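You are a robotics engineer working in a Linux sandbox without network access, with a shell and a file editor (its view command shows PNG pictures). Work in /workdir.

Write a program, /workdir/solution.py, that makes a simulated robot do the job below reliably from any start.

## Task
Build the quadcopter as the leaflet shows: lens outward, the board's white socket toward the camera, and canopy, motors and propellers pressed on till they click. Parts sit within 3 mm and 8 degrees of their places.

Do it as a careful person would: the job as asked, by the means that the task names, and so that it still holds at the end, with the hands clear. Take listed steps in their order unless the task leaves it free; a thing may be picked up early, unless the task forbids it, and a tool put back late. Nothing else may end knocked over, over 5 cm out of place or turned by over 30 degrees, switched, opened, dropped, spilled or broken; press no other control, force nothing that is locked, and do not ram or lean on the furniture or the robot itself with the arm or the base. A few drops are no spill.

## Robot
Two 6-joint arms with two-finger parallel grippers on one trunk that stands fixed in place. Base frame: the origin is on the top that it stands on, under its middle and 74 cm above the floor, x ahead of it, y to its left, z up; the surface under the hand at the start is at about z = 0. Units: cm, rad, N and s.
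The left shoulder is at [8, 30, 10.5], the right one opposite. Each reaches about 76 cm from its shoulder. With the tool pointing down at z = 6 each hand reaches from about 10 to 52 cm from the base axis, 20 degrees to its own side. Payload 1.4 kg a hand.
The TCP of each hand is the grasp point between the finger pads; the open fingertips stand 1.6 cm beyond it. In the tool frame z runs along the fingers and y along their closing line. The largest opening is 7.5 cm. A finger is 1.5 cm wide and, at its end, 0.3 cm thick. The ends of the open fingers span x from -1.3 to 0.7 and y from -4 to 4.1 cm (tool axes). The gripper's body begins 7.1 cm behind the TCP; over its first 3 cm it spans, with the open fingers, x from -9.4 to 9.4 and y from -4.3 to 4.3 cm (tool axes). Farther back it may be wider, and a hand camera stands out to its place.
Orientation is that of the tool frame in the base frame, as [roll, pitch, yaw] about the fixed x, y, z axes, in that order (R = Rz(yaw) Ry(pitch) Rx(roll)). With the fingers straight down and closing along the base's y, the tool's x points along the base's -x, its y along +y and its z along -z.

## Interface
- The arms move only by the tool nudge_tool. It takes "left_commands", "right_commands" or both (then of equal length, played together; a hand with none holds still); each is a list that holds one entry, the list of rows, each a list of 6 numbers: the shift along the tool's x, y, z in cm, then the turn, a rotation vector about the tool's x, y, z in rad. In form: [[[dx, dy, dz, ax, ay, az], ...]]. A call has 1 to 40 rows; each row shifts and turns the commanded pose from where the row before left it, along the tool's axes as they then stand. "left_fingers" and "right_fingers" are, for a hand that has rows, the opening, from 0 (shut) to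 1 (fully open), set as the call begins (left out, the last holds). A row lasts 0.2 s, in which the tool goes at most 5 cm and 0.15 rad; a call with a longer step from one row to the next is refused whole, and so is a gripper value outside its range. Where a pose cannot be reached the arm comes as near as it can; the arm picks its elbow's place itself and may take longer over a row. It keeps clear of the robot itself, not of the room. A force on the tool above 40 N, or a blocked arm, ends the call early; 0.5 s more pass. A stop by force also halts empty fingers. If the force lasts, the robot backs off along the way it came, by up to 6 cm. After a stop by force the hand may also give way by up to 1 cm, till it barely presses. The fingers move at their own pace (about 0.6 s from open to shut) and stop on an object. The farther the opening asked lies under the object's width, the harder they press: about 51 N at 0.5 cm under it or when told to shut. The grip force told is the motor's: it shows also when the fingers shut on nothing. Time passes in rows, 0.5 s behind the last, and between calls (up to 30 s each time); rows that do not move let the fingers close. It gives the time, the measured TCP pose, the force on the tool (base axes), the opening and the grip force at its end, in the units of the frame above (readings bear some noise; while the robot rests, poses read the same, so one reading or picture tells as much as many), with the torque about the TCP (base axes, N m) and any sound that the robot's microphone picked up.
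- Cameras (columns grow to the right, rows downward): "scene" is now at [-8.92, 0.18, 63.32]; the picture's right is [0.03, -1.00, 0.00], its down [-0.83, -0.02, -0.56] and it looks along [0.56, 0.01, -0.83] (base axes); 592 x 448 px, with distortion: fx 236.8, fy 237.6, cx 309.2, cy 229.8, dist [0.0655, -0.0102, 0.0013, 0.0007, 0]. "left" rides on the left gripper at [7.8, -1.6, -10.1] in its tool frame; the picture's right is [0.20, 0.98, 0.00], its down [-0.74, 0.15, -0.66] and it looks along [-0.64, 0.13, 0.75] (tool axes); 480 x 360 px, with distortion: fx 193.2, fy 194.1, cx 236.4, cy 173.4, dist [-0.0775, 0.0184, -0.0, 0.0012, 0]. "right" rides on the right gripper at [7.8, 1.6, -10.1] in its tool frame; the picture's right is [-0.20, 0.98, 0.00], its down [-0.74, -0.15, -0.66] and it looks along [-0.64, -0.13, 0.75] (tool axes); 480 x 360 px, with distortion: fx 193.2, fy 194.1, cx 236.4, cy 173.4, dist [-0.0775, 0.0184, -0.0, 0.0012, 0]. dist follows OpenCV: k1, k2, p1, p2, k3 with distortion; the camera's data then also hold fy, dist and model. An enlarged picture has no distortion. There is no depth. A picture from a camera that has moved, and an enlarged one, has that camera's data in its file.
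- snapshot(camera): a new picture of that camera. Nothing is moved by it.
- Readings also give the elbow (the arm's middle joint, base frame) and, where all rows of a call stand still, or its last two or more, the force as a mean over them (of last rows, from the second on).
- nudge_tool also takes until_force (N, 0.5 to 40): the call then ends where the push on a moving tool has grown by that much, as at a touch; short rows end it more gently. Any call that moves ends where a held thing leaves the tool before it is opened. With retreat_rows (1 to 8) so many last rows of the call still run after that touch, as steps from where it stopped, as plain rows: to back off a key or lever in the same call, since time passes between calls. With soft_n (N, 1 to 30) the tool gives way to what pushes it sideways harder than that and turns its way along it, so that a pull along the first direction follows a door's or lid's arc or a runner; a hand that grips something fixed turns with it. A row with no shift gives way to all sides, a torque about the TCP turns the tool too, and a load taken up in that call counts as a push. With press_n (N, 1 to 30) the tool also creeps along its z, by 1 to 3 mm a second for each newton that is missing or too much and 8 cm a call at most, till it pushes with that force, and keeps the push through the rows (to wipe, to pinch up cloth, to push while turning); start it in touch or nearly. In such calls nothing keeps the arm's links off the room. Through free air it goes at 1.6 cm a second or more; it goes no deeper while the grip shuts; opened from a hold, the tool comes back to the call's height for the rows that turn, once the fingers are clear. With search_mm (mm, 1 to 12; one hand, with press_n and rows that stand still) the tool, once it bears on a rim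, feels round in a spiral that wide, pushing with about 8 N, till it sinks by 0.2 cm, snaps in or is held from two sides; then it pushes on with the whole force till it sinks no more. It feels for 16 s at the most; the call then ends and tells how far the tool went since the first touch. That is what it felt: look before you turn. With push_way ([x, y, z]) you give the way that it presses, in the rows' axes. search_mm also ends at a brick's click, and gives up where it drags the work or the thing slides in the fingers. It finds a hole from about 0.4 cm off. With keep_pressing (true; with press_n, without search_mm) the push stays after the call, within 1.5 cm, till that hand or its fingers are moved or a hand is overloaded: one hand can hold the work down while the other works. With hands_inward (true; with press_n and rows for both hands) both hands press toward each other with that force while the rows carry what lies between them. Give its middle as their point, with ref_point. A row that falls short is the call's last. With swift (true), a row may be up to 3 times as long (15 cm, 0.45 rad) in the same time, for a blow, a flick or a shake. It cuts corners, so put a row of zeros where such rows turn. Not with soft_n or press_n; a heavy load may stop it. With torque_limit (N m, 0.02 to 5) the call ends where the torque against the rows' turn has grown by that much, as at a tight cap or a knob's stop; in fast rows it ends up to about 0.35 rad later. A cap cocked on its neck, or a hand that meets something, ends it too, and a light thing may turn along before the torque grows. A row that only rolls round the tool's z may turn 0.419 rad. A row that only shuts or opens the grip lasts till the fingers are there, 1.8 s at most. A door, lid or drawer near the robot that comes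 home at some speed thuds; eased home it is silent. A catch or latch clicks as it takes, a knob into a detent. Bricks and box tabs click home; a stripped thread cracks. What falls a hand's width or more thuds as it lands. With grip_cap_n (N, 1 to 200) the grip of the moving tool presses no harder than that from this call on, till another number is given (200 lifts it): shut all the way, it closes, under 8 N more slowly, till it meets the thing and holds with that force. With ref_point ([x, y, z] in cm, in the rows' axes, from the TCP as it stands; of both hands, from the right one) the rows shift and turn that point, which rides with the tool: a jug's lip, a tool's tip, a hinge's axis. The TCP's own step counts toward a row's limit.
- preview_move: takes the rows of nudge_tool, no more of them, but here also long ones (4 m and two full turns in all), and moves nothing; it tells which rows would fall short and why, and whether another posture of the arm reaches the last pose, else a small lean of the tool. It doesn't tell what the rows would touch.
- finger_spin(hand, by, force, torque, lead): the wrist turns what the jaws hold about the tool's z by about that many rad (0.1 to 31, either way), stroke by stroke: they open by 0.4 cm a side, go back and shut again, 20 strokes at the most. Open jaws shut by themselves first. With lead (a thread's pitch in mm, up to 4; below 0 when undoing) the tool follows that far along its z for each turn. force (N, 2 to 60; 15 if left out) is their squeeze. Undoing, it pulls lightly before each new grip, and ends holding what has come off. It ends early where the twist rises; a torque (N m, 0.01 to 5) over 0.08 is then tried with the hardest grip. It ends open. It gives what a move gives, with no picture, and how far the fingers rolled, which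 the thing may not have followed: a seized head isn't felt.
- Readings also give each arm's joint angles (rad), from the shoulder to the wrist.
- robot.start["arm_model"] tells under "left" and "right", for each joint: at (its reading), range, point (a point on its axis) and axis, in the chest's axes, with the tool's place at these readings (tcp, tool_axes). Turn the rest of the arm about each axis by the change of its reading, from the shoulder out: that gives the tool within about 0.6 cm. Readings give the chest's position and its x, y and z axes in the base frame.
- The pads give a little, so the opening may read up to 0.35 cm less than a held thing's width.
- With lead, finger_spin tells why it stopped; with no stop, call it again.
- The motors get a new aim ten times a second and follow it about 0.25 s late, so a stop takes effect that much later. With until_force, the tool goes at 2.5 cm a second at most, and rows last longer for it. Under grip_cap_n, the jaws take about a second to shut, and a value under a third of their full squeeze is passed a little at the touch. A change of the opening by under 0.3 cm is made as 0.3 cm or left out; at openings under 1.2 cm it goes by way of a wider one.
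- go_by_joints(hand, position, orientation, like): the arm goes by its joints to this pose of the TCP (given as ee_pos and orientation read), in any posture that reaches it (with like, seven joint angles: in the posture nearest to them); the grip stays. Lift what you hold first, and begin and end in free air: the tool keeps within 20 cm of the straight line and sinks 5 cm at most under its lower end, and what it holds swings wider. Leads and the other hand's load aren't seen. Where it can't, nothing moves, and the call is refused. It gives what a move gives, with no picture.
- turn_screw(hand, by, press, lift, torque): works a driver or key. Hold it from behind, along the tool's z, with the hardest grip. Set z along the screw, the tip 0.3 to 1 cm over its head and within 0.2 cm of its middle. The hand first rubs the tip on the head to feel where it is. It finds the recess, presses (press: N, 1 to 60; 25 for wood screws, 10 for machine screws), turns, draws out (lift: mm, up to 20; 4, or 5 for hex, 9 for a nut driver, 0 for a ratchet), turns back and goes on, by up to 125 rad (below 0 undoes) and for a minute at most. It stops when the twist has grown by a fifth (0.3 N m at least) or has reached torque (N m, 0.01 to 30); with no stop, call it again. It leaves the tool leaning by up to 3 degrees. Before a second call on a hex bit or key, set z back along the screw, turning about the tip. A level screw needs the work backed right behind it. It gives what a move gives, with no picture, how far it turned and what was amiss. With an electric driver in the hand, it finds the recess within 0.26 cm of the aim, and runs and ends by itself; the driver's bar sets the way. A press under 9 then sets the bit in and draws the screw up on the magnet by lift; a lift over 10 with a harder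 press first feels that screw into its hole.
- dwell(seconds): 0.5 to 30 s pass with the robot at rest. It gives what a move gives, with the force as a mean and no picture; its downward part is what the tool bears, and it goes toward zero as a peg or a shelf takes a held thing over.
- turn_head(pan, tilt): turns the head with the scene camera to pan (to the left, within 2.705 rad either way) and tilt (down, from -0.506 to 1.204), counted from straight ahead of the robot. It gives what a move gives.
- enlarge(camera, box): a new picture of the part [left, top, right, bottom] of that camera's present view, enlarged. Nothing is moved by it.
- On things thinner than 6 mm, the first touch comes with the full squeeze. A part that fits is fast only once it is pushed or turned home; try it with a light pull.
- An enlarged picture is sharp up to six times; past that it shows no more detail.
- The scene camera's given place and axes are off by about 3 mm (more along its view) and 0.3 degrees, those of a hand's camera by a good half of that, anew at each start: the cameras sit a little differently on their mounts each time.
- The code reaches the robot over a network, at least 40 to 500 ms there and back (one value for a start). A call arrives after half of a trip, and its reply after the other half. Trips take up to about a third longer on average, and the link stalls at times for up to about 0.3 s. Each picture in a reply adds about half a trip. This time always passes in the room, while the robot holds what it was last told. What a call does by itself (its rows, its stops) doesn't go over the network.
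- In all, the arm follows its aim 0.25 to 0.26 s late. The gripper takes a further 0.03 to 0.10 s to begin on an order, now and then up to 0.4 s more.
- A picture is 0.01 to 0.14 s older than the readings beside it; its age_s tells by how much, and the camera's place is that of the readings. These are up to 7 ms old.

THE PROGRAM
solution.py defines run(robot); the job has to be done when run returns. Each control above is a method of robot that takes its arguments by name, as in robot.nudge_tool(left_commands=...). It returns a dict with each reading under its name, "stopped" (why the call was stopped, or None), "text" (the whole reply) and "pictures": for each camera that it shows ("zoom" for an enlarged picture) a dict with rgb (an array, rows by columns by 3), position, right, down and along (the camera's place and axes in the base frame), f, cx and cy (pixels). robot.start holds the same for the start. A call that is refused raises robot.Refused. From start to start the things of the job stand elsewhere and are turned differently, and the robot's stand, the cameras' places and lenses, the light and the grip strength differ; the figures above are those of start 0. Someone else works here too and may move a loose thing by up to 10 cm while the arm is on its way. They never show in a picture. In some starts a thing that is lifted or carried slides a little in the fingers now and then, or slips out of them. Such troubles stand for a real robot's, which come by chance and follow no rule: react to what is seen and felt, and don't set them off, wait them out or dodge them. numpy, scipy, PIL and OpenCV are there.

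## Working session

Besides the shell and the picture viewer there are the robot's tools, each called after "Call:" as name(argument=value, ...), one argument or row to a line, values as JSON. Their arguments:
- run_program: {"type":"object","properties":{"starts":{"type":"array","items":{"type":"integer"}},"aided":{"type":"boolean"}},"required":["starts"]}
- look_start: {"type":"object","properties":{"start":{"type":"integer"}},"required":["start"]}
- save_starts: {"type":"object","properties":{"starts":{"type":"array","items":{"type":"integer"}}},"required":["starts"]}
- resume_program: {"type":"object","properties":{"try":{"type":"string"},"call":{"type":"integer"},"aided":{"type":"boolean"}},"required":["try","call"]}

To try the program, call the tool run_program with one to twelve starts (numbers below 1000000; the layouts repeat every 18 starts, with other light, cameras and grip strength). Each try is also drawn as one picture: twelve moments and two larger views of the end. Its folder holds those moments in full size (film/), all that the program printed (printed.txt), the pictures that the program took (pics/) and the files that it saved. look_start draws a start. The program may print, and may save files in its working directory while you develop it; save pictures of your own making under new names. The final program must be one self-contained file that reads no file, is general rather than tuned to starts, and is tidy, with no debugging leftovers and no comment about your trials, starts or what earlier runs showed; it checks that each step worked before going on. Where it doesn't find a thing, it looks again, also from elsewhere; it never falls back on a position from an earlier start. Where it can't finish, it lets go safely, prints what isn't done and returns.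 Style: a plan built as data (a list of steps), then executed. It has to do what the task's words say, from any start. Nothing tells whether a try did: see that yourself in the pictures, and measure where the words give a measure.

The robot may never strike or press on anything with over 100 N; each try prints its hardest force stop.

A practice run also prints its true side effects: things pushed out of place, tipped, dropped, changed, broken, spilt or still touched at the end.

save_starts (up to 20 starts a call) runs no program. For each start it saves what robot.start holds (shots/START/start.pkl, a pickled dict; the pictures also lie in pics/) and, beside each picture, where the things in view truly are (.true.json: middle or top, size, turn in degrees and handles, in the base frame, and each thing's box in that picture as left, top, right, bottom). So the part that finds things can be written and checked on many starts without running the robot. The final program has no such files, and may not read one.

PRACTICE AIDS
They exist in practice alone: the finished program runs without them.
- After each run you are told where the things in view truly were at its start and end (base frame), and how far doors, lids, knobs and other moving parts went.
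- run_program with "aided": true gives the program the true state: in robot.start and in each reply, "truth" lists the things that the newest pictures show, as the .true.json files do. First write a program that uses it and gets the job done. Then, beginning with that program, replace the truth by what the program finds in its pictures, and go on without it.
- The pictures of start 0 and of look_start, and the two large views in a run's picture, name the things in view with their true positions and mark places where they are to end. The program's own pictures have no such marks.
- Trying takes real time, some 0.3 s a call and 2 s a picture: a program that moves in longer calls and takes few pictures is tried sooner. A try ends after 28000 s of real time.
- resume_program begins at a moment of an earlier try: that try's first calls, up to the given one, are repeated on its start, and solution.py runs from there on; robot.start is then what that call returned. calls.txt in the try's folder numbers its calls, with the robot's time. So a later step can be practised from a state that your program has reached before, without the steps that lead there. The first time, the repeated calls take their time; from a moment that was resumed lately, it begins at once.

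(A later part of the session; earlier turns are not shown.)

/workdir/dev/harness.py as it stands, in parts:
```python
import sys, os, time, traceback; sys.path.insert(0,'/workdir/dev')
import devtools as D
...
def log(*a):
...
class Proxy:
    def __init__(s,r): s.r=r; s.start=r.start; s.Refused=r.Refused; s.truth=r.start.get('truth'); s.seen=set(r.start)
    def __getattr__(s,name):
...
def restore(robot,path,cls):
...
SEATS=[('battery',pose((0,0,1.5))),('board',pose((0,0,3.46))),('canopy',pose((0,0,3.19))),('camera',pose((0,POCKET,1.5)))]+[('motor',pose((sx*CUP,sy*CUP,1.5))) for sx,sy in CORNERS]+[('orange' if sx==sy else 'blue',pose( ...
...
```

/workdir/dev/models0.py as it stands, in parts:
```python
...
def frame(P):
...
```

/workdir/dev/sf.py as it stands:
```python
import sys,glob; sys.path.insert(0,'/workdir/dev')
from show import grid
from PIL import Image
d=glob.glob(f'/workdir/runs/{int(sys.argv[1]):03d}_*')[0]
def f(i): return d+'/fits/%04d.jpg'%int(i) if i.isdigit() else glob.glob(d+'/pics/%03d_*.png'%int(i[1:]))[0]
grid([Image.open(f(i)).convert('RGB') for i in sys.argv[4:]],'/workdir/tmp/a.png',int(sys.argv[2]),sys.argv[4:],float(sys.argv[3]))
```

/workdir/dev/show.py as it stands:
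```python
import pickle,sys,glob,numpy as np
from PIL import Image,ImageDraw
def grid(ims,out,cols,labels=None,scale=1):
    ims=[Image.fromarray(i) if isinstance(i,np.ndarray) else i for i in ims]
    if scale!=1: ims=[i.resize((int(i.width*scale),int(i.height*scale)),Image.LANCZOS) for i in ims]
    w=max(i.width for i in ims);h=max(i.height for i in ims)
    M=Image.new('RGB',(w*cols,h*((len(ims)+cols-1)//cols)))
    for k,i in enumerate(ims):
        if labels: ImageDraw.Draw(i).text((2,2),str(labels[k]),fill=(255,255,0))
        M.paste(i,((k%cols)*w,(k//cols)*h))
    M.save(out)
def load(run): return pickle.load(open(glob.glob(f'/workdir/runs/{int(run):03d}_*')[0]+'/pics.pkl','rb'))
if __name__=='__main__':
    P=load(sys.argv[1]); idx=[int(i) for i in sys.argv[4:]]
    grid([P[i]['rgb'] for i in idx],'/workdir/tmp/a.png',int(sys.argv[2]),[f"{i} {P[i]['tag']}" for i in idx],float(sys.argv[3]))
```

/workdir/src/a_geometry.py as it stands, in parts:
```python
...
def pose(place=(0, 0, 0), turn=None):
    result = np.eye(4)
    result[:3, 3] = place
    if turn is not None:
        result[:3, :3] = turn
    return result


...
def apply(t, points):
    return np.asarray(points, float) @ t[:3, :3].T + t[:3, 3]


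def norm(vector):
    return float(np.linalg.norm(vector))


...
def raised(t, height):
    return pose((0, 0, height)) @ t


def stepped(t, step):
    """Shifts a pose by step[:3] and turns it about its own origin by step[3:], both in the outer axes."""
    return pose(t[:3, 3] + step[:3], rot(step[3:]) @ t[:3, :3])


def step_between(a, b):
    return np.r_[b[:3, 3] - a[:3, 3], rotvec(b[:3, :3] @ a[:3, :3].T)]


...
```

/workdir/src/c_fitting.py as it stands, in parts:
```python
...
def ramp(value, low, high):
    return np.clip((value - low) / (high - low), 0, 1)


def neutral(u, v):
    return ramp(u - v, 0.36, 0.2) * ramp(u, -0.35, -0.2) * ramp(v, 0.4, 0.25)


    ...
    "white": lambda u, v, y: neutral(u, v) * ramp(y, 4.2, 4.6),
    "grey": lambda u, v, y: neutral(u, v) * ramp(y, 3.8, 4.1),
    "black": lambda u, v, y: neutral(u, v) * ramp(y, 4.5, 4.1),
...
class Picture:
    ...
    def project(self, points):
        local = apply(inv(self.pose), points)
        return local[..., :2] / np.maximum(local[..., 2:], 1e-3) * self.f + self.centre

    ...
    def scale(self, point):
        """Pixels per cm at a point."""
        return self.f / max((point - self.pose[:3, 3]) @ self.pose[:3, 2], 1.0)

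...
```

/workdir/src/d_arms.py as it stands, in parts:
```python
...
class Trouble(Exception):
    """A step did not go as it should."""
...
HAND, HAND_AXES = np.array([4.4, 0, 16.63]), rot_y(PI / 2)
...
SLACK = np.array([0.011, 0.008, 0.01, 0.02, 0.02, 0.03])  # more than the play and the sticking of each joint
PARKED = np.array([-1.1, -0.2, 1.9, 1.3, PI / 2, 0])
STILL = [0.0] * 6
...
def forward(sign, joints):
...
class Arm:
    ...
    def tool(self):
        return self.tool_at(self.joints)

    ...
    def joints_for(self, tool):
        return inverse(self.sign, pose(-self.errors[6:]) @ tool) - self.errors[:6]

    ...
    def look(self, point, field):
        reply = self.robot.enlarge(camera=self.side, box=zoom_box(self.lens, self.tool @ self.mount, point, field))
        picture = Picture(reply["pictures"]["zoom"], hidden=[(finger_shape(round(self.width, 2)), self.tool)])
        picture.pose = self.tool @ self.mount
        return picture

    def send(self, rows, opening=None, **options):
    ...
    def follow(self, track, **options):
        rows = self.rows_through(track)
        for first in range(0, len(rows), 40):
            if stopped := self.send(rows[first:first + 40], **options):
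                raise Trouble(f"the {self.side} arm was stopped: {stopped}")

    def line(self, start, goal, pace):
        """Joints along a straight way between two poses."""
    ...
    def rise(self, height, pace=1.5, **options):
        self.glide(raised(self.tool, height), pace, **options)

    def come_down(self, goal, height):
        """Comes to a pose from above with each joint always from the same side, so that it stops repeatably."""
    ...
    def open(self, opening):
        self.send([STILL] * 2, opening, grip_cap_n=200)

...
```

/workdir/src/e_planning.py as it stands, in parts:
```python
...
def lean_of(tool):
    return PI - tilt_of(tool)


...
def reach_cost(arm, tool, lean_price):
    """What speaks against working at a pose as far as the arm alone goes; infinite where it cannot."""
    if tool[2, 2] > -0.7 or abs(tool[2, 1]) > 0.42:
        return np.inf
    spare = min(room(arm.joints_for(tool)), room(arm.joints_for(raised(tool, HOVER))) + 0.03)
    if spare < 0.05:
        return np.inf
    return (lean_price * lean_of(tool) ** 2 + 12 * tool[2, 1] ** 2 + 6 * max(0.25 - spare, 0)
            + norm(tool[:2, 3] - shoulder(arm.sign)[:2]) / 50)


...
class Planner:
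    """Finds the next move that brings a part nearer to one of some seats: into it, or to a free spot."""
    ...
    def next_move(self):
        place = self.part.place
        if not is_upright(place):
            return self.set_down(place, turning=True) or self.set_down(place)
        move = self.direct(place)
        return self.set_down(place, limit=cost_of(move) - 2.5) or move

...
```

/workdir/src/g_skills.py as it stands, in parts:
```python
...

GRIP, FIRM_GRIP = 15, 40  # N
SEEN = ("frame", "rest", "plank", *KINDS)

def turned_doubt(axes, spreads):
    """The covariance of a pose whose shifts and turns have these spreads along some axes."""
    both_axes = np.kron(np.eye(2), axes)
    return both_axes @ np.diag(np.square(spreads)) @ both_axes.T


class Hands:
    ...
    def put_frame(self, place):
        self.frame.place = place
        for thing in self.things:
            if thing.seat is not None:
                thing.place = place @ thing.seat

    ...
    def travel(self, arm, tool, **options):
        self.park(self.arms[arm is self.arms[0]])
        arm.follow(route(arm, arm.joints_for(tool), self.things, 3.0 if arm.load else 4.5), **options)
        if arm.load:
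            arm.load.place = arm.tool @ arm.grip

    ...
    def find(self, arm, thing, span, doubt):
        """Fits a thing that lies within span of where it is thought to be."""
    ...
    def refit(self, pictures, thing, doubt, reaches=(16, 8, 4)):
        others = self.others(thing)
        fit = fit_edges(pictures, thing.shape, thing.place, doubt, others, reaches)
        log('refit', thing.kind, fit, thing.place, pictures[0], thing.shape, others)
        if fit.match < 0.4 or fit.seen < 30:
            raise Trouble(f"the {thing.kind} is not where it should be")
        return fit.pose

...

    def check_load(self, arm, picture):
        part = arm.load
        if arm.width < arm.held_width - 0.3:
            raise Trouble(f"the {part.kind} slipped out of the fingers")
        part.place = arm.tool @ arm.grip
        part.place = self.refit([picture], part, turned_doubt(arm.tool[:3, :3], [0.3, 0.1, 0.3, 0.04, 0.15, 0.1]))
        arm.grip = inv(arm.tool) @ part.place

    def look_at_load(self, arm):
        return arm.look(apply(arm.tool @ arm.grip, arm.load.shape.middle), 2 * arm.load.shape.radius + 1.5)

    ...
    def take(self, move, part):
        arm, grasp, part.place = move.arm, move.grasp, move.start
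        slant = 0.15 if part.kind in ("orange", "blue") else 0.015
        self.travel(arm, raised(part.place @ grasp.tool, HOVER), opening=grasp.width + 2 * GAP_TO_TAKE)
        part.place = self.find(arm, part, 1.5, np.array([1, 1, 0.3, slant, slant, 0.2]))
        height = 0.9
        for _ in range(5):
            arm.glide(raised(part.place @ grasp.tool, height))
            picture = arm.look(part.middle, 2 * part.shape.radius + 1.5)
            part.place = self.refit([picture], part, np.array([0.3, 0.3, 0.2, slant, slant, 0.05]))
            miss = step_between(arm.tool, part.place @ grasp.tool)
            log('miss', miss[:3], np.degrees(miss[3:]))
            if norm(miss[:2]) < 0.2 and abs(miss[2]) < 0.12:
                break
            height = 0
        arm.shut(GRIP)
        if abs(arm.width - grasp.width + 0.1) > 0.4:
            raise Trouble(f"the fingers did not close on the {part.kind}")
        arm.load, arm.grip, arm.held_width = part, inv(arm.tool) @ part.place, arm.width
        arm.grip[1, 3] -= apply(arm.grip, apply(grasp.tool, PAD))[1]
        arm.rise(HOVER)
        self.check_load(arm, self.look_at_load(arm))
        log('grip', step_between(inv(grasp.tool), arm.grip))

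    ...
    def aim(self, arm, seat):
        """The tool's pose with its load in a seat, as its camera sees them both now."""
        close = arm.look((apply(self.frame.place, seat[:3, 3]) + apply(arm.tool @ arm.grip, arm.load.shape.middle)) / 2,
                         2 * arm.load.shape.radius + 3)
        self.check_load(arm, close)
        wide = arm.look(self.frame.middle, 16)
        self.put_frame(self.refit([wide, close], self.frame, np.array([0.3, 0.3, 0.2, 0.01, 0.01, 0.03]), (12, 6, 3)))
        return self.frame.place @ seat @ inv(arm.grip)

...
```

View /workdir/tmp/a.png

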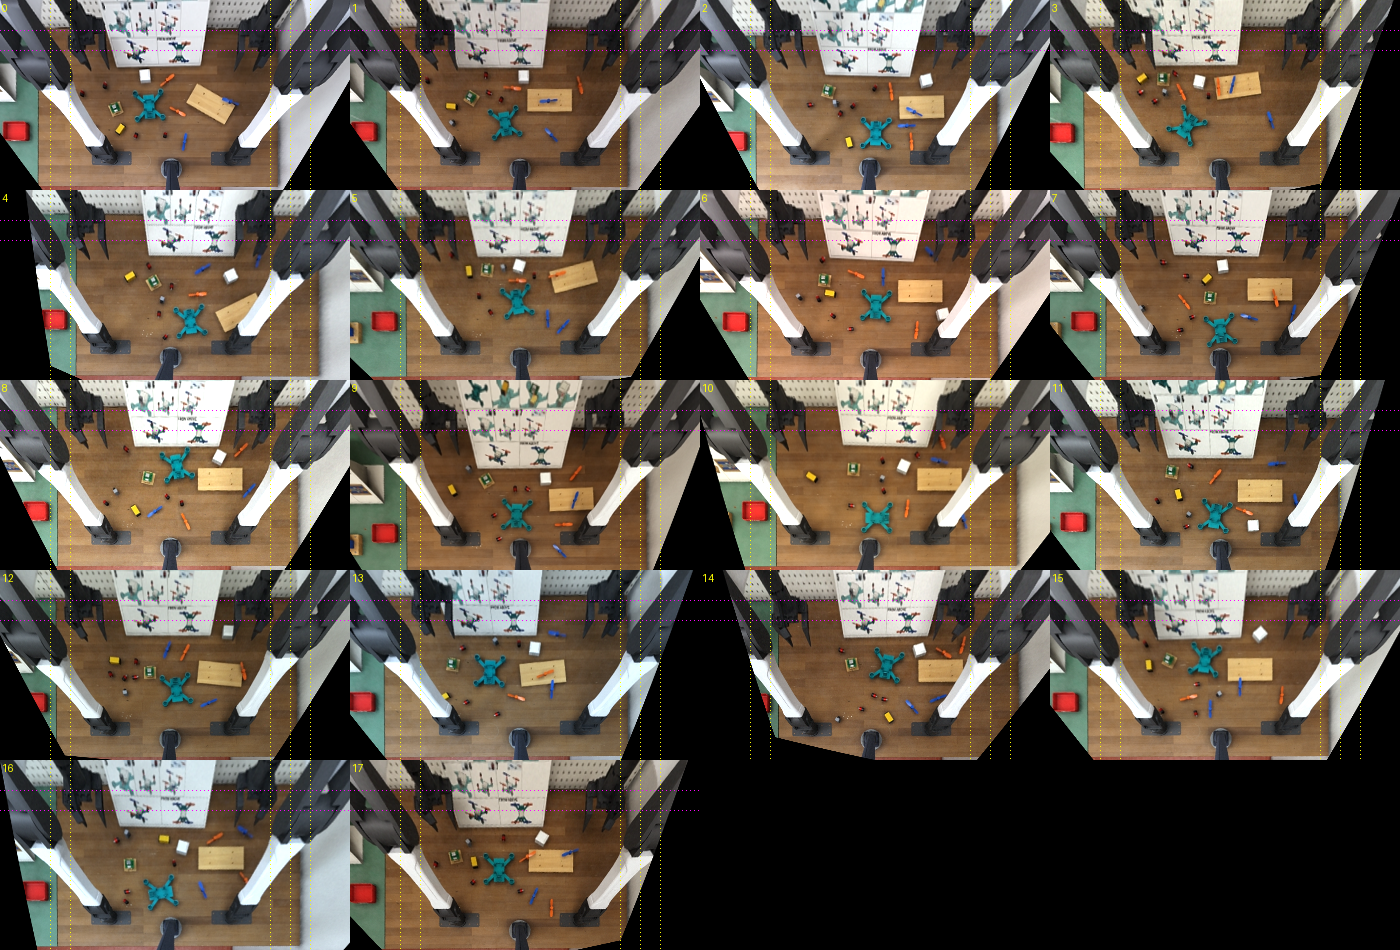

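```bash
cd /workdir && python3 - <<'E'
import sys; sys.path.insert(0,'/workdir/dev')
from devtools import *
for q in ([0,-.55,1.35,1.2,PI/2,0],[0,-.5,1.5,1.4,PI/2,0],[0,-.6,1.6,1.3,PI/2,0]):
    T=forward(1,np.array(q)); print(T[:3,3],np.degrees(lean_of(T)),apply(T,-HAND),apply(T,[10,0,-11]),apply(T,[-9.4,0,-6]))
p='src/d_arms.py'; s=open(p).read()
s=s.replace("PARKED = np.array([-1.1, -0.2, 1.9, 1.3, PI / 2, 0])","PARKED = np.array([0, -0.55, 1.5, 1.35, PI / 2, 0])  # folded high, out of the scene camera's way")
open(p,'w').write(s)
p='src/e_planning.py'; s=open(p).read()
s=s.replace("    if tool[2, 2] > -0.7 or abs(tool[2, 1]) > 0.42:\n        return np.inf\n","    if tool[2, 2] > -0.7 or abs(tool[2, 1]) > 0.42:\n        return np.inf\n    if min(arm.sign * tool[1, 3], arm.sign * apply(tool, -HAND)[1]) < -19:  # the other arm is parked there\n        return np.inf\n")
open(p,'w').write(s)
E
sed -i "s/s.seen=set(r.start)/s.seen=set(r.start)|{h+\" joints allow a turn about the tool's z of\" for h in SIDES}/" dev/harness.py
```

```text
[27.615 30.    40.379] 65.40844097383535 [14.325 30.    51.301] [13.452 30.    35.864] [26.071 30.    51.423]
[25.704 30.    31.263] 42.4901291686024 [17.716 30.    46.498] [10.9  30.   32.62] [28.583 30.    42.037]
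[25.455 30.    31.283] 48.219707119910645 [15.986 30.    45.645] [10.59  30.    31.155] [27.244 30.    42.291]
```

Call:
run_program(
  starts=[1],
  aided=true,
)

```text
start 1: the program ran to its end; ended at 215 s after 245 calls; force stops 0; side effects: none; picture: runs/008_start1/film.png
truly, at the start (base frame, cm): quadcopter frame middle [22.8, 7.4, 2.0], turned -81.0 degrees; flight battery middle [31.4, 34.0, 0.8], turned 176.0 degrees; flight board middle [36.0, 24.3, 1.9], turned -122.0 degrees; flight camera middle [23.3, 33.1, 1.2], turned 50.0 degrees; quadcopter motor middle [38.2, 15.3, 0.9], turned -116.0 degrees; quadcopter motor middle [44.7, 46.0, 0.9], turned 5.0 degrees; quadcopter motor middle [34.6, 9.6, 0.9], turned 155.0 degrees; quadcopter motor middle [46.6, 17.0, 0.9], turned 178.0 degrees; orange propeller middle [42.4, -29.5, 0.6], turned 14.0 degrees; blue propeller middle [17.6, -15.4, 0.6], turned -137.0 degrees; orange propeller middle [40.9, 4.0, 0.6], turned -96.0 degrees; blue propeller middle [34.0, -13.8, 1.5], turned 95.0 degrees; white canopy middle [46.1, -1.6, 1.3], turned -90.0 degrees; board rest middle [36.0, 24.3, 0.7], turned -122.0 degrees; propeller board middle [34.8, -14.5, 0.8], turned -90.0 degrees; quadcopter leaflet middle [60.9, 10.0, 13.3], turned -90.0 degrees
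truly, at the end (base frame, cm): quadcopter frame middle [22.9, 7.4, 2.0], turned -81.0 degrees; flight battery middle [22.8, 7.4, 2.4], turned 99.0 degrees; flight board middle [22.9, 7.4, 4.1], turned -82.0 degrees; flight camera middle [17.5, 6.5, 2.8], turned -81.0 degrees; quadcopter motor middle [38.2, 15.3, 0.9], turned -116.0 degrees; quadcopter motor middle [44.7, 46.0, 0.9], turned 5.0 degrees; quadcopter motor middle [34.6, 9.6, 0.9], turned 155.0 degrees; quadcopter motor middle [46.6, 17.0, 0.9], turned 178.0 degrees; orange propeller middle [42.4, -29.5, 0.6], turned 14.0 degrees; blue propeller middle [17.6, -15.4, 0.6], turned -137.0 degrees; orange propeller middle [40.9, 4.0, 0.6], turned -96.0 degrees; blue propeller middle [34.0, -13.8, 1.5], turned 95.0 degrees; white canopy middle [22.9, 7.4, 4.6], turned -173.0 degrees; board rest middle [36.0, 24.3, 0.7], turned -122.0 degrees; propeller board middle [34.8, -14.5, 0.8], turned -90.0 degrees; quadcopter leaflet middle [60.9, 10.0, 13.3], turned -90.0 degrees
calls 245 clock 214.0 wall 477.750422000885
```

```bash
cd /workdir && cut -c1-170 runs/008_start1/log.txt | sed -n 1,135p
```

```text
1 t2 L7  -> [25.84 30.14 32.83] F-0 -0 0 w7.50 g0  
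2 t4 R7  -> [25.50 -30.05 32.76] F-1 1 1 w7.50 g0  
4 t7 L10 {'left_fingers': 1.0} -> [20.87 9.74 13.06] F0 -0 -1 w7.50 g0  
  #1 fingers left m0.69 n433 [-0.03 -0.12 -0.17] [-0.03 0.12 0.09]
  #2 find frame m0.85 n352 [-0.77 -1.08 0.25] [-2.62 1.44 -1.76]
errors [-0.08 0.66 -0.13 0.74 2.63 1.63] [-0.04 -0.10 0.00]
7 t11 L9 {'left_fingers': 1.0} -> [19.41 6.51 9.87] F0 -0 1 w7.50 g0  
  #3 find frame m0.87 n365 [-0.11 0.07 0.08] [-0.04 0.69 0.24]
errors [-0.02 0.71 -0.17 0.51 2.89 1.56] [-0.14 -0.09 -0.01]
9 t15 L18 {'left_fingers': 1.0} -> [23.85 9.39 9.00] F-0 -2 -0 w7.50 g0  
  #4 find frame m0.80 n364 [0.05 -0.14 0.05] [-0.29 0.00 -0.28]
errors [0.05 0.61 0.02 0.53 2.96 1.74] [-0.09 -0.11 -0.00]
11 t20 L17  -> [25.80 30.00 32.68] F-1 -0 -2 w7.50 g0  
12 t23 R12 {'right_fingers': 1.0} -> [21.55 3.16 13.15] F-1 -1 0 w7.50 g0  
  #5 fingers right m0.70 n435 [-0.13 0.12 -0.32] [-0.04 0.06 -0.03]
  #6 find frame m0.81 n356 [0.71 -0.15 0.51] [-0.31 -1.40 -0.08]
errors [0.01 0.28 0.72 -0.65 -1.38 -0.07] [-0.04 -0.10 -0.01]
15 t26 R9 {'right_fingers': 1.0} -> [24.54 5.23 9.96] F-0 -2 1 w7.50 g0  
  #7 find frame m0.79 n338 [-0.16 -0.01 0.15] [-0.38 0.25 0.57]
errors [-0.01 0.38 0.72 -0.93 -1.36 0.25] [-0.02 -0.22 -0.01]
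17 t31 R18 {'right_fingers': 1.0} -> [20.27 7.17 9.49] F-1 -0 -1 w7.50 g0  
  #8 find frame m0.81 n351 [0.01 0.10 0.03] [0.06 -0.15 -0.27]
errors [-0.06 0.24 0.98 -1.01 -1.40 0.10] [-0.02 -0.18 -0.01]
STATE 18
===== battery
MOVE left False 6.00 6.00 1.17
19 t34 R13  -> [25.40 -29.88 32.77] F-0 0 0 w7.50 g0  
20 t38 L13 {'left_fingers': 0.54} -> [31.57 32.61 6.81] F-0 0 1 w4.10 g0  
  #9 find battery m0.84 n301 [-0.46 0.57 -0.11] [0.72 0.14 -0.02]
22 t39 L3  -> [31.42 33.51 3.39] F-0 0 1 w4.10 g0  
  #10 refit battery m0.73 n375 [-0.05 0.02 -0.07] [0.13 0.35 -0.32]
miss [-0.08 -0.05 -0.99] [0.42 0.14 -0.91]
24 t40 L1  -> [31.34 33.47 2.35] F1 1 1 w4.10 g0  
  #11 refit battery m0.73 n375 [-0.01 -0.12 -0.02] [0.04 0.22 -0.05]
miss [0.01 -0.13 0.03] [0.19 0.36 -0.04]
26 t44 L5 {'grip_cap_n': 15, 'left_fingers': 0.0} -> [31.30 33.58 2.31] F-0 -1 0 w2.44 g17  
27 t45 L3  -> [31.29 33.55 6.19] F0 0 -1 w2.44 g17  
  #12 refit battery m0.78 n322 [-0.02 -0.01 0.04] [-0.52 -0.20 -0.15]
grip [0.24 0.02 -0.13 -0.00 0.01 0.00]
29 t49 L14  -> [22.09 6.91 8.02] F1 0 -1 w2.44 g16  
  #13 find frame m0.84 n331 [-0.07 0.03 -0.03] [0.14 -0.05 -0.01]
  #14 refit battery m0.92 n295 [-0.03 -0.06 0.08] [-0.64 -0.63 -0.78]
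  #15 refit frame m0.83 n512 [0.02 -0.03 0.00] [-0.02 -0.04 -0.01]
33 t51 L5  -> [21.97 6.95 6.97] F0 0 0 w2.44 g17  
  #16 refit battery m0.89 n290 [0.03 0.01 -0.02] [-0.11 -0.20 -0.05]
  #17 refit frame m0.83 n494 [-0.10 0.04 -0.02] [0.10 -0.00 -0.18]
miss [0.06 -0.05 -0.07] [0.48 0.08 0.13]
36 t54 L7  -> [22.20 6.83 4.71] F0 -1 1 w2.44 g17  
  #18 refit battery m0.77 n273 [0.02 0.04 0.00] [0.32 -0.44 0.59]
  #19 refit frame m0.82 n473 [0.01 0.03 0.00] [-0.01 -0.01 0.12]
miss [-0.15 0.02 0.04] [-0.38 0.56 -0.48]
39 t57 L8  -> [21.96 6.85 4.71] F0 1 0 w2.44 g17  
  #20 refit battery m0.71 n274 [0.04 0.04 -0.12] [-0.24 0.79 0.12]
  #21 refit frame m0.84 n482 [-0.03 -0.03 -0.00] [-0.03 0.08 -0.05]
miss [0.05 -0.05 0.17] [0.18 -0.77 -0.02]
42 t60 L8  -> [22.04 6.70 4.95] F0 0 0 w2.44 g17  
  #22 refit battery m0.71 n276 [-0.01 -0.03 0.06] [-0.12 -0.44 0.00]
  #23 refit frame m0.83 n480 [0.00 0.01 0.01] [0.02 -0.03 -0.02]
miss [-0.06 0.14 -0.13] [0.23 0.52 -0.14]
45 t63 L8  -> [22.02 6.94 4.71] F-0 1 -1 w2.44 g17  
  #24 refit battery m0.70 n275 [0.02 0.04 -0.06] [0.65 0.57 0.24]
  #25 refit frame m0.83 n471 [0.03 -0.02 0.01] [-0.02 -0.06 -0.01]
miss [0.01 -0.17 0.19] [-0.64 -0.91 -0.38]
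48 t66 L8  -> [22.08 6.75 5.01] F1 -1 -1 w2.44 g17  
  #26 refit battery m0.78 n275 [-0.03 -0.04 0.10] [-0.31 -0.75 -0.32]
  #27 refit frame m0.84 n475 [0.06 0.06 -0.02] [0.03 0.00 0.18]
miss [-0.01 0.15 -0.24] [0.19 0.95 0.46]
51 t69 L8  -> [21.97 6.86 4.83] F0 0 0 w2.44 g17  
  #28 refit battery m0.70 n277 [0.03 0.04 -0.10] [-0.15 0.66 0.11]
  #29 refit frame m0.84 n475 [-0.05 -0.02 0.01] [-0.00 0.04 -0.08]
miss [0.07 -0.04 0.07] [0.24 -0.71 -0.27]
54 t72 L8  -> [21.94 6.82 4.80] F0 0 0 w2.44 g17  
  #30 refit battery m0.68 n276 [0.01 0.00 -0.01] [0.04 0.00 -0.04]
  #31 refit frame m0.84 n486 [-0.05 -0.05 -0.00] [-0.01 -0.04 -0.10]
miss [0.01 -0.05 0.09] [0.08 0.03 0.26]
57 t73 L1  -> [21.96 6.80 4.58] F0 -1 1 w2.44 g17  
  #32 refit battery m0.67 n273 [0.00 -0.00 -0.00] [-0.04 -0.06 -0.05]
  #33 refit frame m0.85 n486 [0.02 -0.00 -0.01] [0.07 -0.02 -0.04]
sinking [-0.00 0.03 0.55] [-0.07 -0.11 -0.32]
60 t75 L1  -> [22.00 6.87 4.37] F1 1 6 w2.45 g17  
  #34 refit battery m0.68 n273 [-0.01 -0.00 -0.00] [-0.24 0.66 -0.03]
  #35 refit frame m0.85 n474 [0.00 0.08 -0.02] [0.01 0.12 0.09]
sinking [0.01 0.02 0.36] [-0.33 0.54 -0.32]
63 t76 L1  -> [22.03 6.86 4.14] F1 1 6 w2.45 g17  
  #36 refit battery m0.72 n272 [-0.09 -0.04 0.07] [-1.00 3.37 0.11]
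  #37 refit frame m0.85 n468 [-0.03 -0.03 -0.02] [-0.02 -0.00 -0.01]
sinking [-0.02 -0.00 0.22] [-1.42 3.84 -0.08]
66 t78 L1  -> [22.02 6.87 4.04] F1 -1 16 w2.44 g17  
  #38 refit battery m0.70 n272 [-0.03 0.01 -0.00] [0.52 1.24 0.05]
  #39 refit frame m0.85 n462 [-0.04 0.02 -0.04] [0.13 0.08 0.00]
sinking [-0.02 0.01 0.16] [-0.92 5.08 0.02]
69 t80 L1  -> [22.04 6.90 3.98] F1 1 23 w2.45 g17  
  #40 refit battery m0.73 n269 [0.01 0.01 0.01] [0.18 0.21 0.09]
  #41 refit frame m0.86 n467 [0.02 0.03 -0.03] [0.05 0.01 -0.03]
sinking [-0.01 0.01 0.14] [-0.95 5.15 0.13]
72 t81 L1  -> [21.98 6.91 3.73] F0 2 24 w2.46 g19  
  #42 refit battery m0.70 n217 [-0.06 -0.03 0.17] [0.10 0.23 0.10]
  #43 refit frame m0.85 n464 [-0.08 0.03 -0.13] [0.22 0.30 -0.07]
sinking [-0.08 -0.01 0.20] [-0.82 5.46 0.25]
75 t83 L2 {'grip_cap_n': 200, 'left_fingers': 0.43} -> [21.81 6.88 3.39] F-2 -2 12 w3.25 g0  
76 t84 L3  -> [22.04 6.77 6.76] F0 0 -0 w3.26 g0  
  #44 find frame m0.84 n333 [0.17 -0.12 0.30] [-0.40 -0.52 0.05]
  #45 refit battery m0.75 n379 [0.18 -0.12 0.30] [-1.20 -1.60 -0.50]
seated [-0.05 -0.02 0.20] [-1.60 4.39 -0.40]
STATE 78
===== board
MOVE left False 0.00 0.31 1.47
79 t87 L8 {'left_fingers': 0.45} -> [35.96 23.86 7.90] F0 0 1 w3.26 g0  
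  #46 find board m0.83 n279 [-0.23 0.38 -0.22] [0.30 0.18 -0.59]
81 t89 L3  -> [36.17 23.96 4.32] F1 0 2 w3.26 g0  
  #47 refit board m0.80 n260 [0.02 0.13 0.04] [0.02 -0.41 0.28]
miss [-0.09 0.16 -0.93] [0.27 -0.39 0.31]
83 t90 L1  -> [36.09 24.02 3.40] F-1 -1 0 w3.26 g0  
  #48 refit board m0.77 n248 [-0.04 0.03 -0.06] [-0.09 -0.15 -0.06]
miss [-0.04 0.14 -0.07] [0.27 -0.11 0.24]
85 t93 L5 {'grip_cap_n': 15, 'left_fingers': 0.0} -> [36.17 24.04 3.37] F1 0 2 w1.73 g14  
86 t94 L3  -> [36.11 24.03 7.05] F-0 -0 -1 w1.73 g15  
  #49 refit board m0.84 n569 [-0.01 0.01 0.06] [0.43 0.63 -0.18]
grip [0.18 0.01 -0.02 -0.00 0.01 -0.00]
88 t97 L8  -> [22.66 6.94 10.17] F-0 -1 0 w1.73 g15  
  #50 find frame m0.88 n328 [0.05 0.06 -0.01] [-0.20 0.24 0.25]
  #51 refit board m0.83 n570 [-0.01 -0.00 0.01] [0.08 0.01 0.01]
  #52 refit frame m0.84 n489 [0.01 -0.00 -0.03] [0.03 -0.07 -0.07]
92 t100 L6  -> [22.46 7.07 7.64] F0 -1 0 w1.73 g14  
  #53 refit board m0.87 n569 [0.00 -0.00 -0.00] [-0.28 0.11 -0.08]
  #54 refit frame m0.85 n507 [-0.12 -0.02 0.00] [0.12 -0.06 -0.11]
miss [0.03 -0.11 -0.01] [0.38 -0.13 -0.11]
95 t102 L5  -> [22.46 6.86 6.87] F0 0 0 w1.73 g14  
  #55 refit board m0.85 n569 [0.01 -0.00 -0.01] [0.15 -0.04 -0.05]
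  #56 refit frame m0.84 n505 [0.02 -0.03 -0.02] [-0.01 0.03 -0.04]
miss [0.05 0.05 -0.05] [-0.19 0.01 0.32]
98 t105 L5  -> [22.57 6.87 6.78] F-0 1 2 w1.73 g15  
  #57 refit board m0.83 n569 [-0.00 0.00 0.00] [0.13 0.06 -0.03]
  #58 refit frame m0.83 n507 [-0.01 0.01 -0.03] [-0.05 0.02 0.02]
miss [-0.07 0.06 0.01] [-0.25 -0.00 -0.21]
```

```bash
cd /workdir && sed -n '136,$p' runs/008_start1/log.txt | grep -v -E '^  #.*(refit)' | cut -c1-230
```

```text
101 t107 L5  -> [22.51 6.98 6.81] F1 -0 0 w1.73 g15  
miss [0.01 -0.03 0.00] [0.13 -0.10 0.22]
104 t109 L1  -> [22.45 6.97 6.50] F0 0 1 w1.73 g15  
sinking [-0.04 0.04 0.62] [-0.22 0.01 -0.30]
107 t110 L1  -> [22.49 6.96 6.20] F0 0 -1 w1.73 g14  
sinking [-0.04 0.04 0.30] [-0.21 0.15 -0.31]
110 t112 L1  -> [22.54 6.99 5.98] F-0 1 3 w1.73 g14  
sinking [-0.03 0.01 0.10] [-0.19 0.10 -0.32]
113 t114 L1  -> [22.56 6.99 5.83] F1 0 10 w1.73 g15  
sinking [-0.04 -0.00 0.04] [-0.46 1.43 -0.39]
116 t115 L1  -> [22.50 6.97 5.78] F2 1 17 w1.73 g14  
sinking [-0.04 0.00 0.04] [-0.40 1.40 -0.35]
119 t117 L1  -> [22.44 6.98 5.72] F2 1 22 w1.73 g15  
sinking [-0.04 -0.00 0.04] [-0.37 1.39 -0.37]
122 t118 L1  -> [22.42 6.95 5.35] F3 2 26 w1.77 g17  
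sinking [-0.05 -0.01 0.03] [-0.39 1.52 0.09]
125 t120 L2 {'grip_cap_n': 200, 'left_fingers': 0.34} -> [22.43 6.71 5.37] F3 1 24 w2.55 g0  
126 t122 L3  -> [22.46 6.89 8.45] F0 -0 -0 w2.55 g0  
  #75 find frame m0.86 n330 [0.11 -0.05 0.24] [-0.40 -0.15 0.20]
seated [-0.06 0.04 0.00] [-0.21 1.44 0.04]
STATE 128
===== canopy
MOVE left False 18.00 17.89 2.76
129 t124 L7 {'left_fingers': 0.88} -> [45.86 -2.40 7.05] F2 -2 -0 w6.54 g0  
  #77 find canopy m0.96 n384 [0.32 0.32 0.07] [0.13 -0.95 0.37]
131 t126 L3  -> [45.65 -1.69 3.68] F2 -2 -0 w6.54 g0  
miss [0.15 -0.04 -0.93] [0.04 -0.31 0.15]
133 t127 L1  -> [45.95 -1.72 3.02] F-2 2 -0 w6.54 g0  
miss [-0.25 -0.05 -0.42] [-0.10 0.85 -0.24]
135 t129 L1  -> [45.74 -1.76 2.59] F0 0 0 w6.54 g0  
miss [-0.09 -0.13 0.06] [-0.29 0.28 -0.18]
137 t132 L5 {'grip_cap_n': 15, 'left_fingers': 0.0} -> [45.80 -1.85 2.64] F2 -1 3 w4.95 g11  
138 t133 L3  -> [45.74 -1.81 6.58] F-2 2 -0 w4.95 g11  
grip [0.12 -0.01 -0.05 0.01 0.00 0.01]
140 t136 L11  -> [22.31 7.28 9.81] F1 -1 1 w4.95 g12  
  #82 find frame m0.77 n282 [0.16 -0.09 0.09] [-0.12 -0.25 0.43]
144 t139 L5  -> [22.48 6.91 8.59] F0 0 1 w4.95 g12  
miss [0.01 0.05 -0.24] [0.55 0.03 0.58]
147 t141 L5  -> [22.48 6.98 7.58] F0 0 1 w4.95 g11  
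miss [0.04 -0.02 0.04] [-0.06 -0.06 -0.06]
150 t144 L5  -> [22.57 6.87 7.60] F0 -0 1 w4.95 g12  
miss [-0.08 0.07 0.03] [-0.02 -0.11 -0.02]
153 t146 L5  -> [22.46 6.91 7.65] F0 -0 0 w4.95 g11  
miss [0.01 0.03 -0.06] [0.06 -0.12 0.06]
156 t147 L1  -> [22.43 6.95 7.32] F1 -1 0 w4.95 g11  
sinking [-0.06 0.03 1.46] [0.07 0.14 -0.01]
159 t149 L1  -> [22.47 6.91 7.02] F0 0 0 w4.95 g11  
sinking [-0.02 -0.03 1.16] [0.00 0.18 -0.03]
162 t151 L1  -> [22.40 6.95 6.76] F1 -0 0 w4.95 g11  
sinking [-0.07 0.01 0.91] [-0.04 0.11 -0.03]
165 t152 L1  -> [22.44 6.89 6.51] F1 -0 1 w4.95 g11  
sinking [-0.04 -0.06 0.66] [-0.05 0.09 -0.04]
168 t154 L1  -> [22.49 6.83 6.22] F0 2 7 w4.95 g12  
sinking [0.04 -0.18 0.42] [0.42 0.19 -0.01]
171 t155 L1  -> [22.53 6.74 6.10] F-0 1 11 w4.96 g12  
sinking [0.06 -0.23 0.39] [1.62 1.28 0.14]
174 t157 L1  -> [22.61 6.68 5.93] F-1 1 10 w4.96 g12  
sinking [0.08 -0.24 0.28] [4.09 1.31 0.30]
177 t158 L1  -> [22.55 6.61 5.70] F-0 2 13 w4.96 g12  
sinking [0.08 -0.26 0.16] [6.52 1.05 0.10]
180 t160 L1  -> [22.56 6.57 5.39] F-0 1 13 w4.98 g13  
sinking [0.09 -0.26 0.17] [6.33 0.87 0.08]
183 t163 L10 {'press_n': 10, 'grip_cap_n': 40} -> [22.58 6.56 5.37] F-0 2 10 w4.92 g34  
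pressed 10 [0.12 -0.25 0.15] [6.69 0.89 0.11]
186 t167 L10 {'press_n': 20, 'grip_cap_n': 40} -> [22.60 6.58 5.32] F-0 3 18 w4.92 g34  
pressed 20 [0.13 -0.25 0.15] [7.10 0.98 0.03]
189 t170 L10 {'press_n': 30, 'grip_cap_n': 40} -> [22.38 6.75 4.78] F-1 7 30 w4.92 g34  
pressed 30 [0.13 -0.25 0.14] [7.11 0.91 -0.08]
192 t172 L2 {'grip_cap_n': 200, 'left_fingers': 0.77} -> [22.32 7.03 3.96] F-2 2 6 w5.72 g0  
193 t173 L3  -> [22.45 6.89 7.66] F0 0 -0 w5.72 g0  
  #117 find frame m0.79 n273 [0.36 -0.31 0.69] [-1.11 -0.59 -0.02]
seated [0.01 -0.04 0.16] [-0.18 -0.11 -2.18]
STATE 195
===== camera
MOVE left False 0.00 0.20 0.87
196 t177 L9 {'left_fingers': 0.47} -> [23.31 32.58 7.03] F-1 -0 0 w3.52 g0  
  #119 find camera m0.96 n332 [-0.26 0.46 -0.21] [0.22 1.20 -0.69]
198 t178 L3  -> [23.31 33.34 3.44] F-1 1 1 w3.52 g0  
miss [-0.09 -0.16 -0.81] [0.36 -0.09 0.22]
200 t180 L1  -> [23.27 33.17 2.72] F1 1 -0 w3.52 g0  
miss [-0.06 -0.10 -0.05] [0.37 -0.10 0.08]
202 t183 L5 {'grip_cap_n': 15, 'left_fingers': 0.0} -> [23.23 33.22 2.68] F-0 0 0 w1.84 g17  
203 t184 L3  -> [23.16 33.22 6.50] F-0 -0 -1 w1.84 g17  
grip [-0.02 0.05 -0.03 -0.01 0.00 -0.01]
205 t190 L23  -> [17.85 6.35 8.53] F0 0 0 w1.84 g16  
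  #123 find frame m0.84 n192 [-0.06 -0.23 0.02] [-0.30 -0.03 0.15]
209 t192 L6  -> [17.63 5.82 6.43] F-0 0 -0 w1.84 g16  
miss [0.04 0.15 -0.02] [-0.00 -0.24 0.07]
212 t195 L5  -> [17.66 5.89 5.57] F0 0 1 w1.84 g17  
miss [0.01 0.05 0.09] [0.73 -3.34 0.36]
215 t197 L5  -> [17.48 5.97 5.63] F0 1 1 w1.84 g17  
miss [-0.08 -0.04 -0.12] [0.05 0.86 -0.39]
218 t200 L5  -> [17.47 5.91 5.53] F0 -1 1 w1.84 g16  
miss [0.03 0.02 0.02] [0.13 -0.20 0.08]
221 t201 L1  -> [17.47 5.91 5.30] F0 -1 0 w1.84 g17  
sinking [0.11 0.02 1.04] [-0.93 -0.94 0.99]
224 t203 L1  -> [17.52 5.95 5.09] F-2 0 9 w1.84 g17  
sinking [0.14 0.02 0.91] [-1.01 -1.52 1.11]
227 t204 L1  -> [17.51 5.98 5.01] F-3 -0 14 w1.84 g16  
sinking [0.06 -0.00 0.79] [-1.14 -1.36 1.34]
230 t206 L1  -> [17.42 5.98 4.79] F-6 -1 19 w1.88 g19  
sinking [0.18 0.03 0.86] [-0.17 -7.54 0.79]
233 t207 L1  -> [17.33 5.97 4.61] F-7 -1 21 w1.87 g18  
sinking [0.23 0.03 0.88] [0.68 -14.14 0.86]
236 t209 L1  -> [17.14 5.93 4.05] F-6 -1 13 w1.87 g16  
sinking [0.27 0.01 0.61] [0.28 -19.76 0.63]
239 t211 L1  -> [17.08 5.94 3.89] F-6 -0 21 w1.87 g16  
sinking [0.29 0.06 0.76] [3.42 -29.67 0.36]
242 t213 L2 {'grip_cap_n': 200, 'left_fingers': 0.35} -> [17.18 5.61 3.90] F-5 -2 21 w2.65 g0  
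243 t214 L3  -> [17.22 5.77 7.23] F-0 1 -1 w2.66 g0  
  #148 find frame m0.83 n152 [-0.05 -0.20 0.06] [-0.58 0.16 -0.28]
seated [0.25 0.04 0.73] [4.86 -31.98 0.95]
STATE 245
```

```bash
cd /workdir && python3 dev/sf.py 8 4 0.8 1 5 18 20 38 45 76 95 104 118 119 128 130 134 149 148
```

```text
(no output)
```

View /workdir/tmp/a.png

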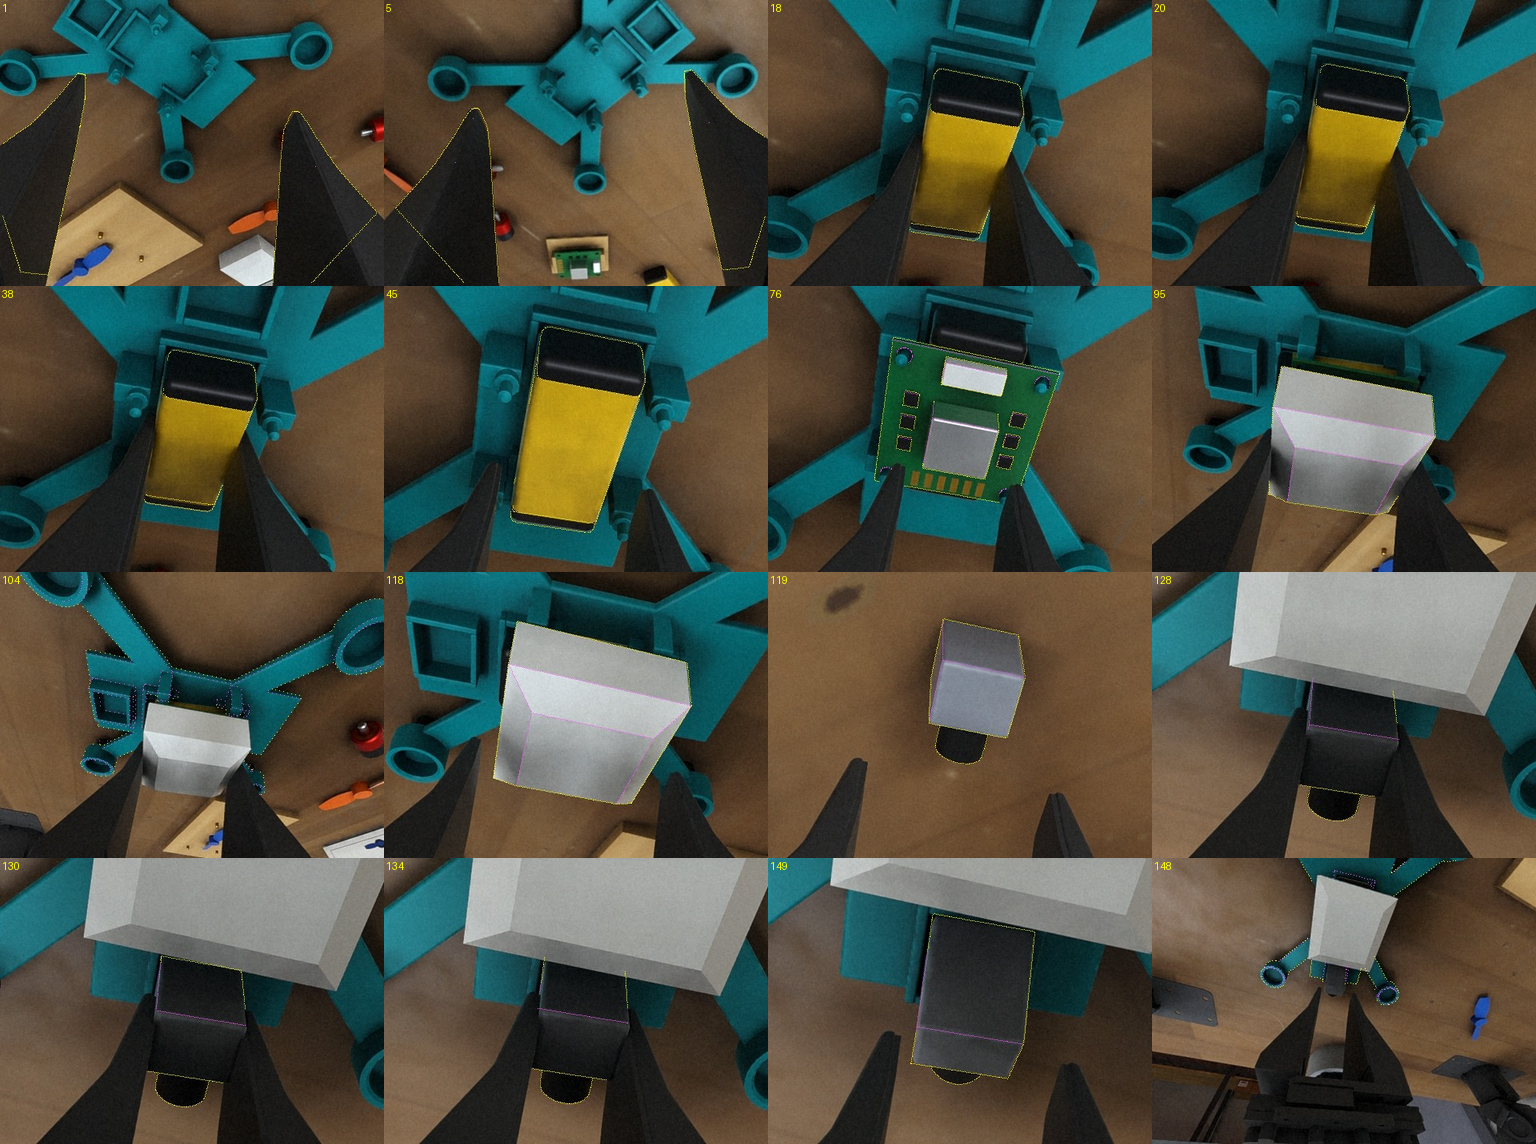

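```bash
cd /workdir && python3 - <<'E'
p='src/c_fitting.py'; s=open(p).read()
s=s.replace('''    "grey": lambda u, v, y: neutral(u, v) * ramp(y, 3.8, 4.1),''','''    "grey": lambda u, v, y: neutral(u, v),''')
open(p,'w').write(s)
p='src/g_skills.py'; s=open(p).read()
s=s.replace('''def turned_doubt(axes, spreads):
    """The covariance of a pose whose shifts and turns have these spreads along some axes."""
    both_axes = np.kron(np.eye(2), axes)
    return both_axes @ np.diag(np.square(spreads)) @ both_axes.T
''','''def doubt_in_hand(tool, place, spreads):
    """The covariance of a held part's pose, from its spreads along the tool's axes and about the pads."""
    carry = np.kron(np.eye(2), tool[:3, :3])
    carry[:3, 3:] = np.cross(tool[:3, :3].T, place[:3, 3] - apply(tool, PAD)).T
    return carry @ np.diag(np.square(spreads)) @ carry.T
''')
s=s[:s.index('    def check_load(')]+'''    def fit_load(self, arm, picture, spreads):
        arm.load.place = arm.tool @ arm.grip
        return self.refit([picture], arm.load, doubt_in_hand(arm.tool, arm.load.place, spreads))

    def check_load(self, arm, picture):
        """Makes sure that the part is still held, and notes it if it has slid."""
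        part = arm.load
        if arm.width < arm.held_width - 0.3:
            raise Trouble(f"the {part.kind} slipped out of the fingers")
        place = self.fit_load(arm, picture, [0.15, 0.05, 0.15, 0.015, 0.1, 0.02])
        before, after = (picture.project(apply(t, part.shape.outer)) for t in (part.place, place))
        slid = np.linalg.norm(after - before, axis=1).mean() / picture.scale(part.middle)
        log('slid', slid)
        if slid > 0.04:
            part.place, arm.grip = place, inv(arm.tool) @ place

'''+s[s.index('    def look_at_load('):]
s=s.replace('''        self.check_load(arm, self.look_at_load(arm))
        log('grip',''','''        picture = self.look_at_load(arm)
        arm.grip = inv(arm.tool) @ self.fit_load(arm, picture, [0.04, 0.1, 0.03, 0.015, 0.007, 0.1])
        self.check_load(arm, picture)
        log('grip',''')
s=s.replace('''        close = arm.look((apply(self.frame.place, seat[:3, 3]) + apply(arm.tool @ arm.grip, arm.load.shape.middle)) / 2,
                         2 * arm.load.shape.radius + 3)
        self.check_load(arm, close)
        wide = arm.look(self.frame.middle, 16)
        self.put_frame(self.refit([wide, close], self.frame, np.array([0.3, 0.3, 0.2, 0.01, 0.01, 0.03]), (12, 6, 3)))
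''','''        picture = arm.look(apply(self.frame.place, seat[:3, 3] * 0.75), 11)
        self.check_load(arm, picture)
        self.put_frame(self.refit([picture], self.frame, np.array([0.3, 0.3, 0.1, 0.004, 0.004, 0.03]), (12, 6, 3)))
''').replace("GRIP, FIRM_GRIP = 15, 40","GRIP, FIRM_GRIP = 35, 40")
open(p,'w').write(s)
E
cat > dev/exp1.py <<'E'
from harness import *
def spiral(arm,radius,n,turns,sink,yaw):
    t=arm.tool; tr=[]
    for k in range(1,n+1):
        a=2*PI*turns*k/n; r=radius*min(1,k/(0.6*n))*(k<n)
        tr.append(arm.joints_for(stepped(t,np.array([r*np.cos(a),r*np.sin(a),-sink*k/n,0,0,yaw*np.sin(1.5*a)*(k<n)]))))
    return tr
def trial(h,arm,part,seat,method,off):
    kind=KINDS[part.kind]; level=kind.mouth+0.2; goal=h.frame.place@seat@inv(arm.grip)
    arm.come_down(raised(goal,kind.clear),0.6) if arm.tool[2,3]-goal[2,3]>kind.clear+.3 else None
    goal=h.aim(arm,seat); o=pose(h.frame.place[:3,:3]@[*off,0])
    arm.come_down(raised(o@goal,level),kind.clear-level); goal=h.aim(arm,seat)
    m0=step_between(seat,inv(h.frame.place)@part.place); f0=h.frame.place; g0=arm.grip; way=[float(v) for v in -arm.tool[2,:3]]
    if method=='A': arm.send([STILL]*3,press_n=8,search_mm=3,push_way=way); log('TEXT',[l for l in arm.reply['text'].split('\n') if 'search' in l or 'felt' in l or 'touch' in l])
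    if method=='B':
        arm.follow(arm.line(arm.tool,raised(arm.tool,-0.35),0.2)); arm.follow(spiral(arm,0.3,24,3,0.3,0.015)); 
    if method=='C':
        arm.follow(arm.line(arm.tool,raised(arm.tool,-0.2),0.2)); arm.follow(spiral(arm,0.25,24,3,0,0.015),press_n=2,push_way=way)
    goal=h.aim(arm,seat); m1=step_between(seat,inv(h.frame.place)@part.place); df=step_between(f0,h.frame.place)
    log('RESULT',method,'from',m0[:3],np.degrees(m0[3:]),'to',m1[:3],np.degrees(m1[3:]),'frame',df[:3],'%.1f'%np.degrees(df[5]),'pitch in hand %.1f'%np.degrees(step_between(g0,arm.grip)[4]),'F',arm.force)
    arm.rise(kind.clear+0.2-m1[2])
def run(robot,state,step,trials):
    robot=Proxy(robot)
    try:
        h=restore(robot,state,Hands); kind,seat=SEATS[step]
        p=min([t for t in h.things if t.kind==kind and t.seat is None],key=lambda t:norm(t.middle-apply(h.frame.place,seat[:3,3])))
        m=Planner(h.arms,p,[h.frame.place@seat],h.things).next_move(); h.take(m,p); arm=m.arm; seat=inv(h.frame.place)@m.end
        h.travel(arm,raised(m.end@inv(arm.grip),HOVER)); h.put_frame(h.find(arm,h.frame,1.5,np.array([1,1,0.4,0.02,0.02,0.05])))
        for method,off in trials: trial(h,arm,p,seat,method,off)
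    except Exception:
        log(traceback.format_exc()); print(traceback.format_exc()[-600:])
    print('calls',ST['n'],'clock',ST['clock'],'wall',time.time()-ST['t0'])
E
cat > solution.py <<'E'
import sys; sys.path.insert(0,'/workdir/dev')
def run(robot):
    import exp1
    exp1.run(robot,'/workdir/runs/008_start1/state_18.pkl',0,[(m,o) for o in ((0,.13),(.13,0),(-.1,-.1),(0.05,-.15)) for m in 'ABC'])
E
```

```text
(no output)
```

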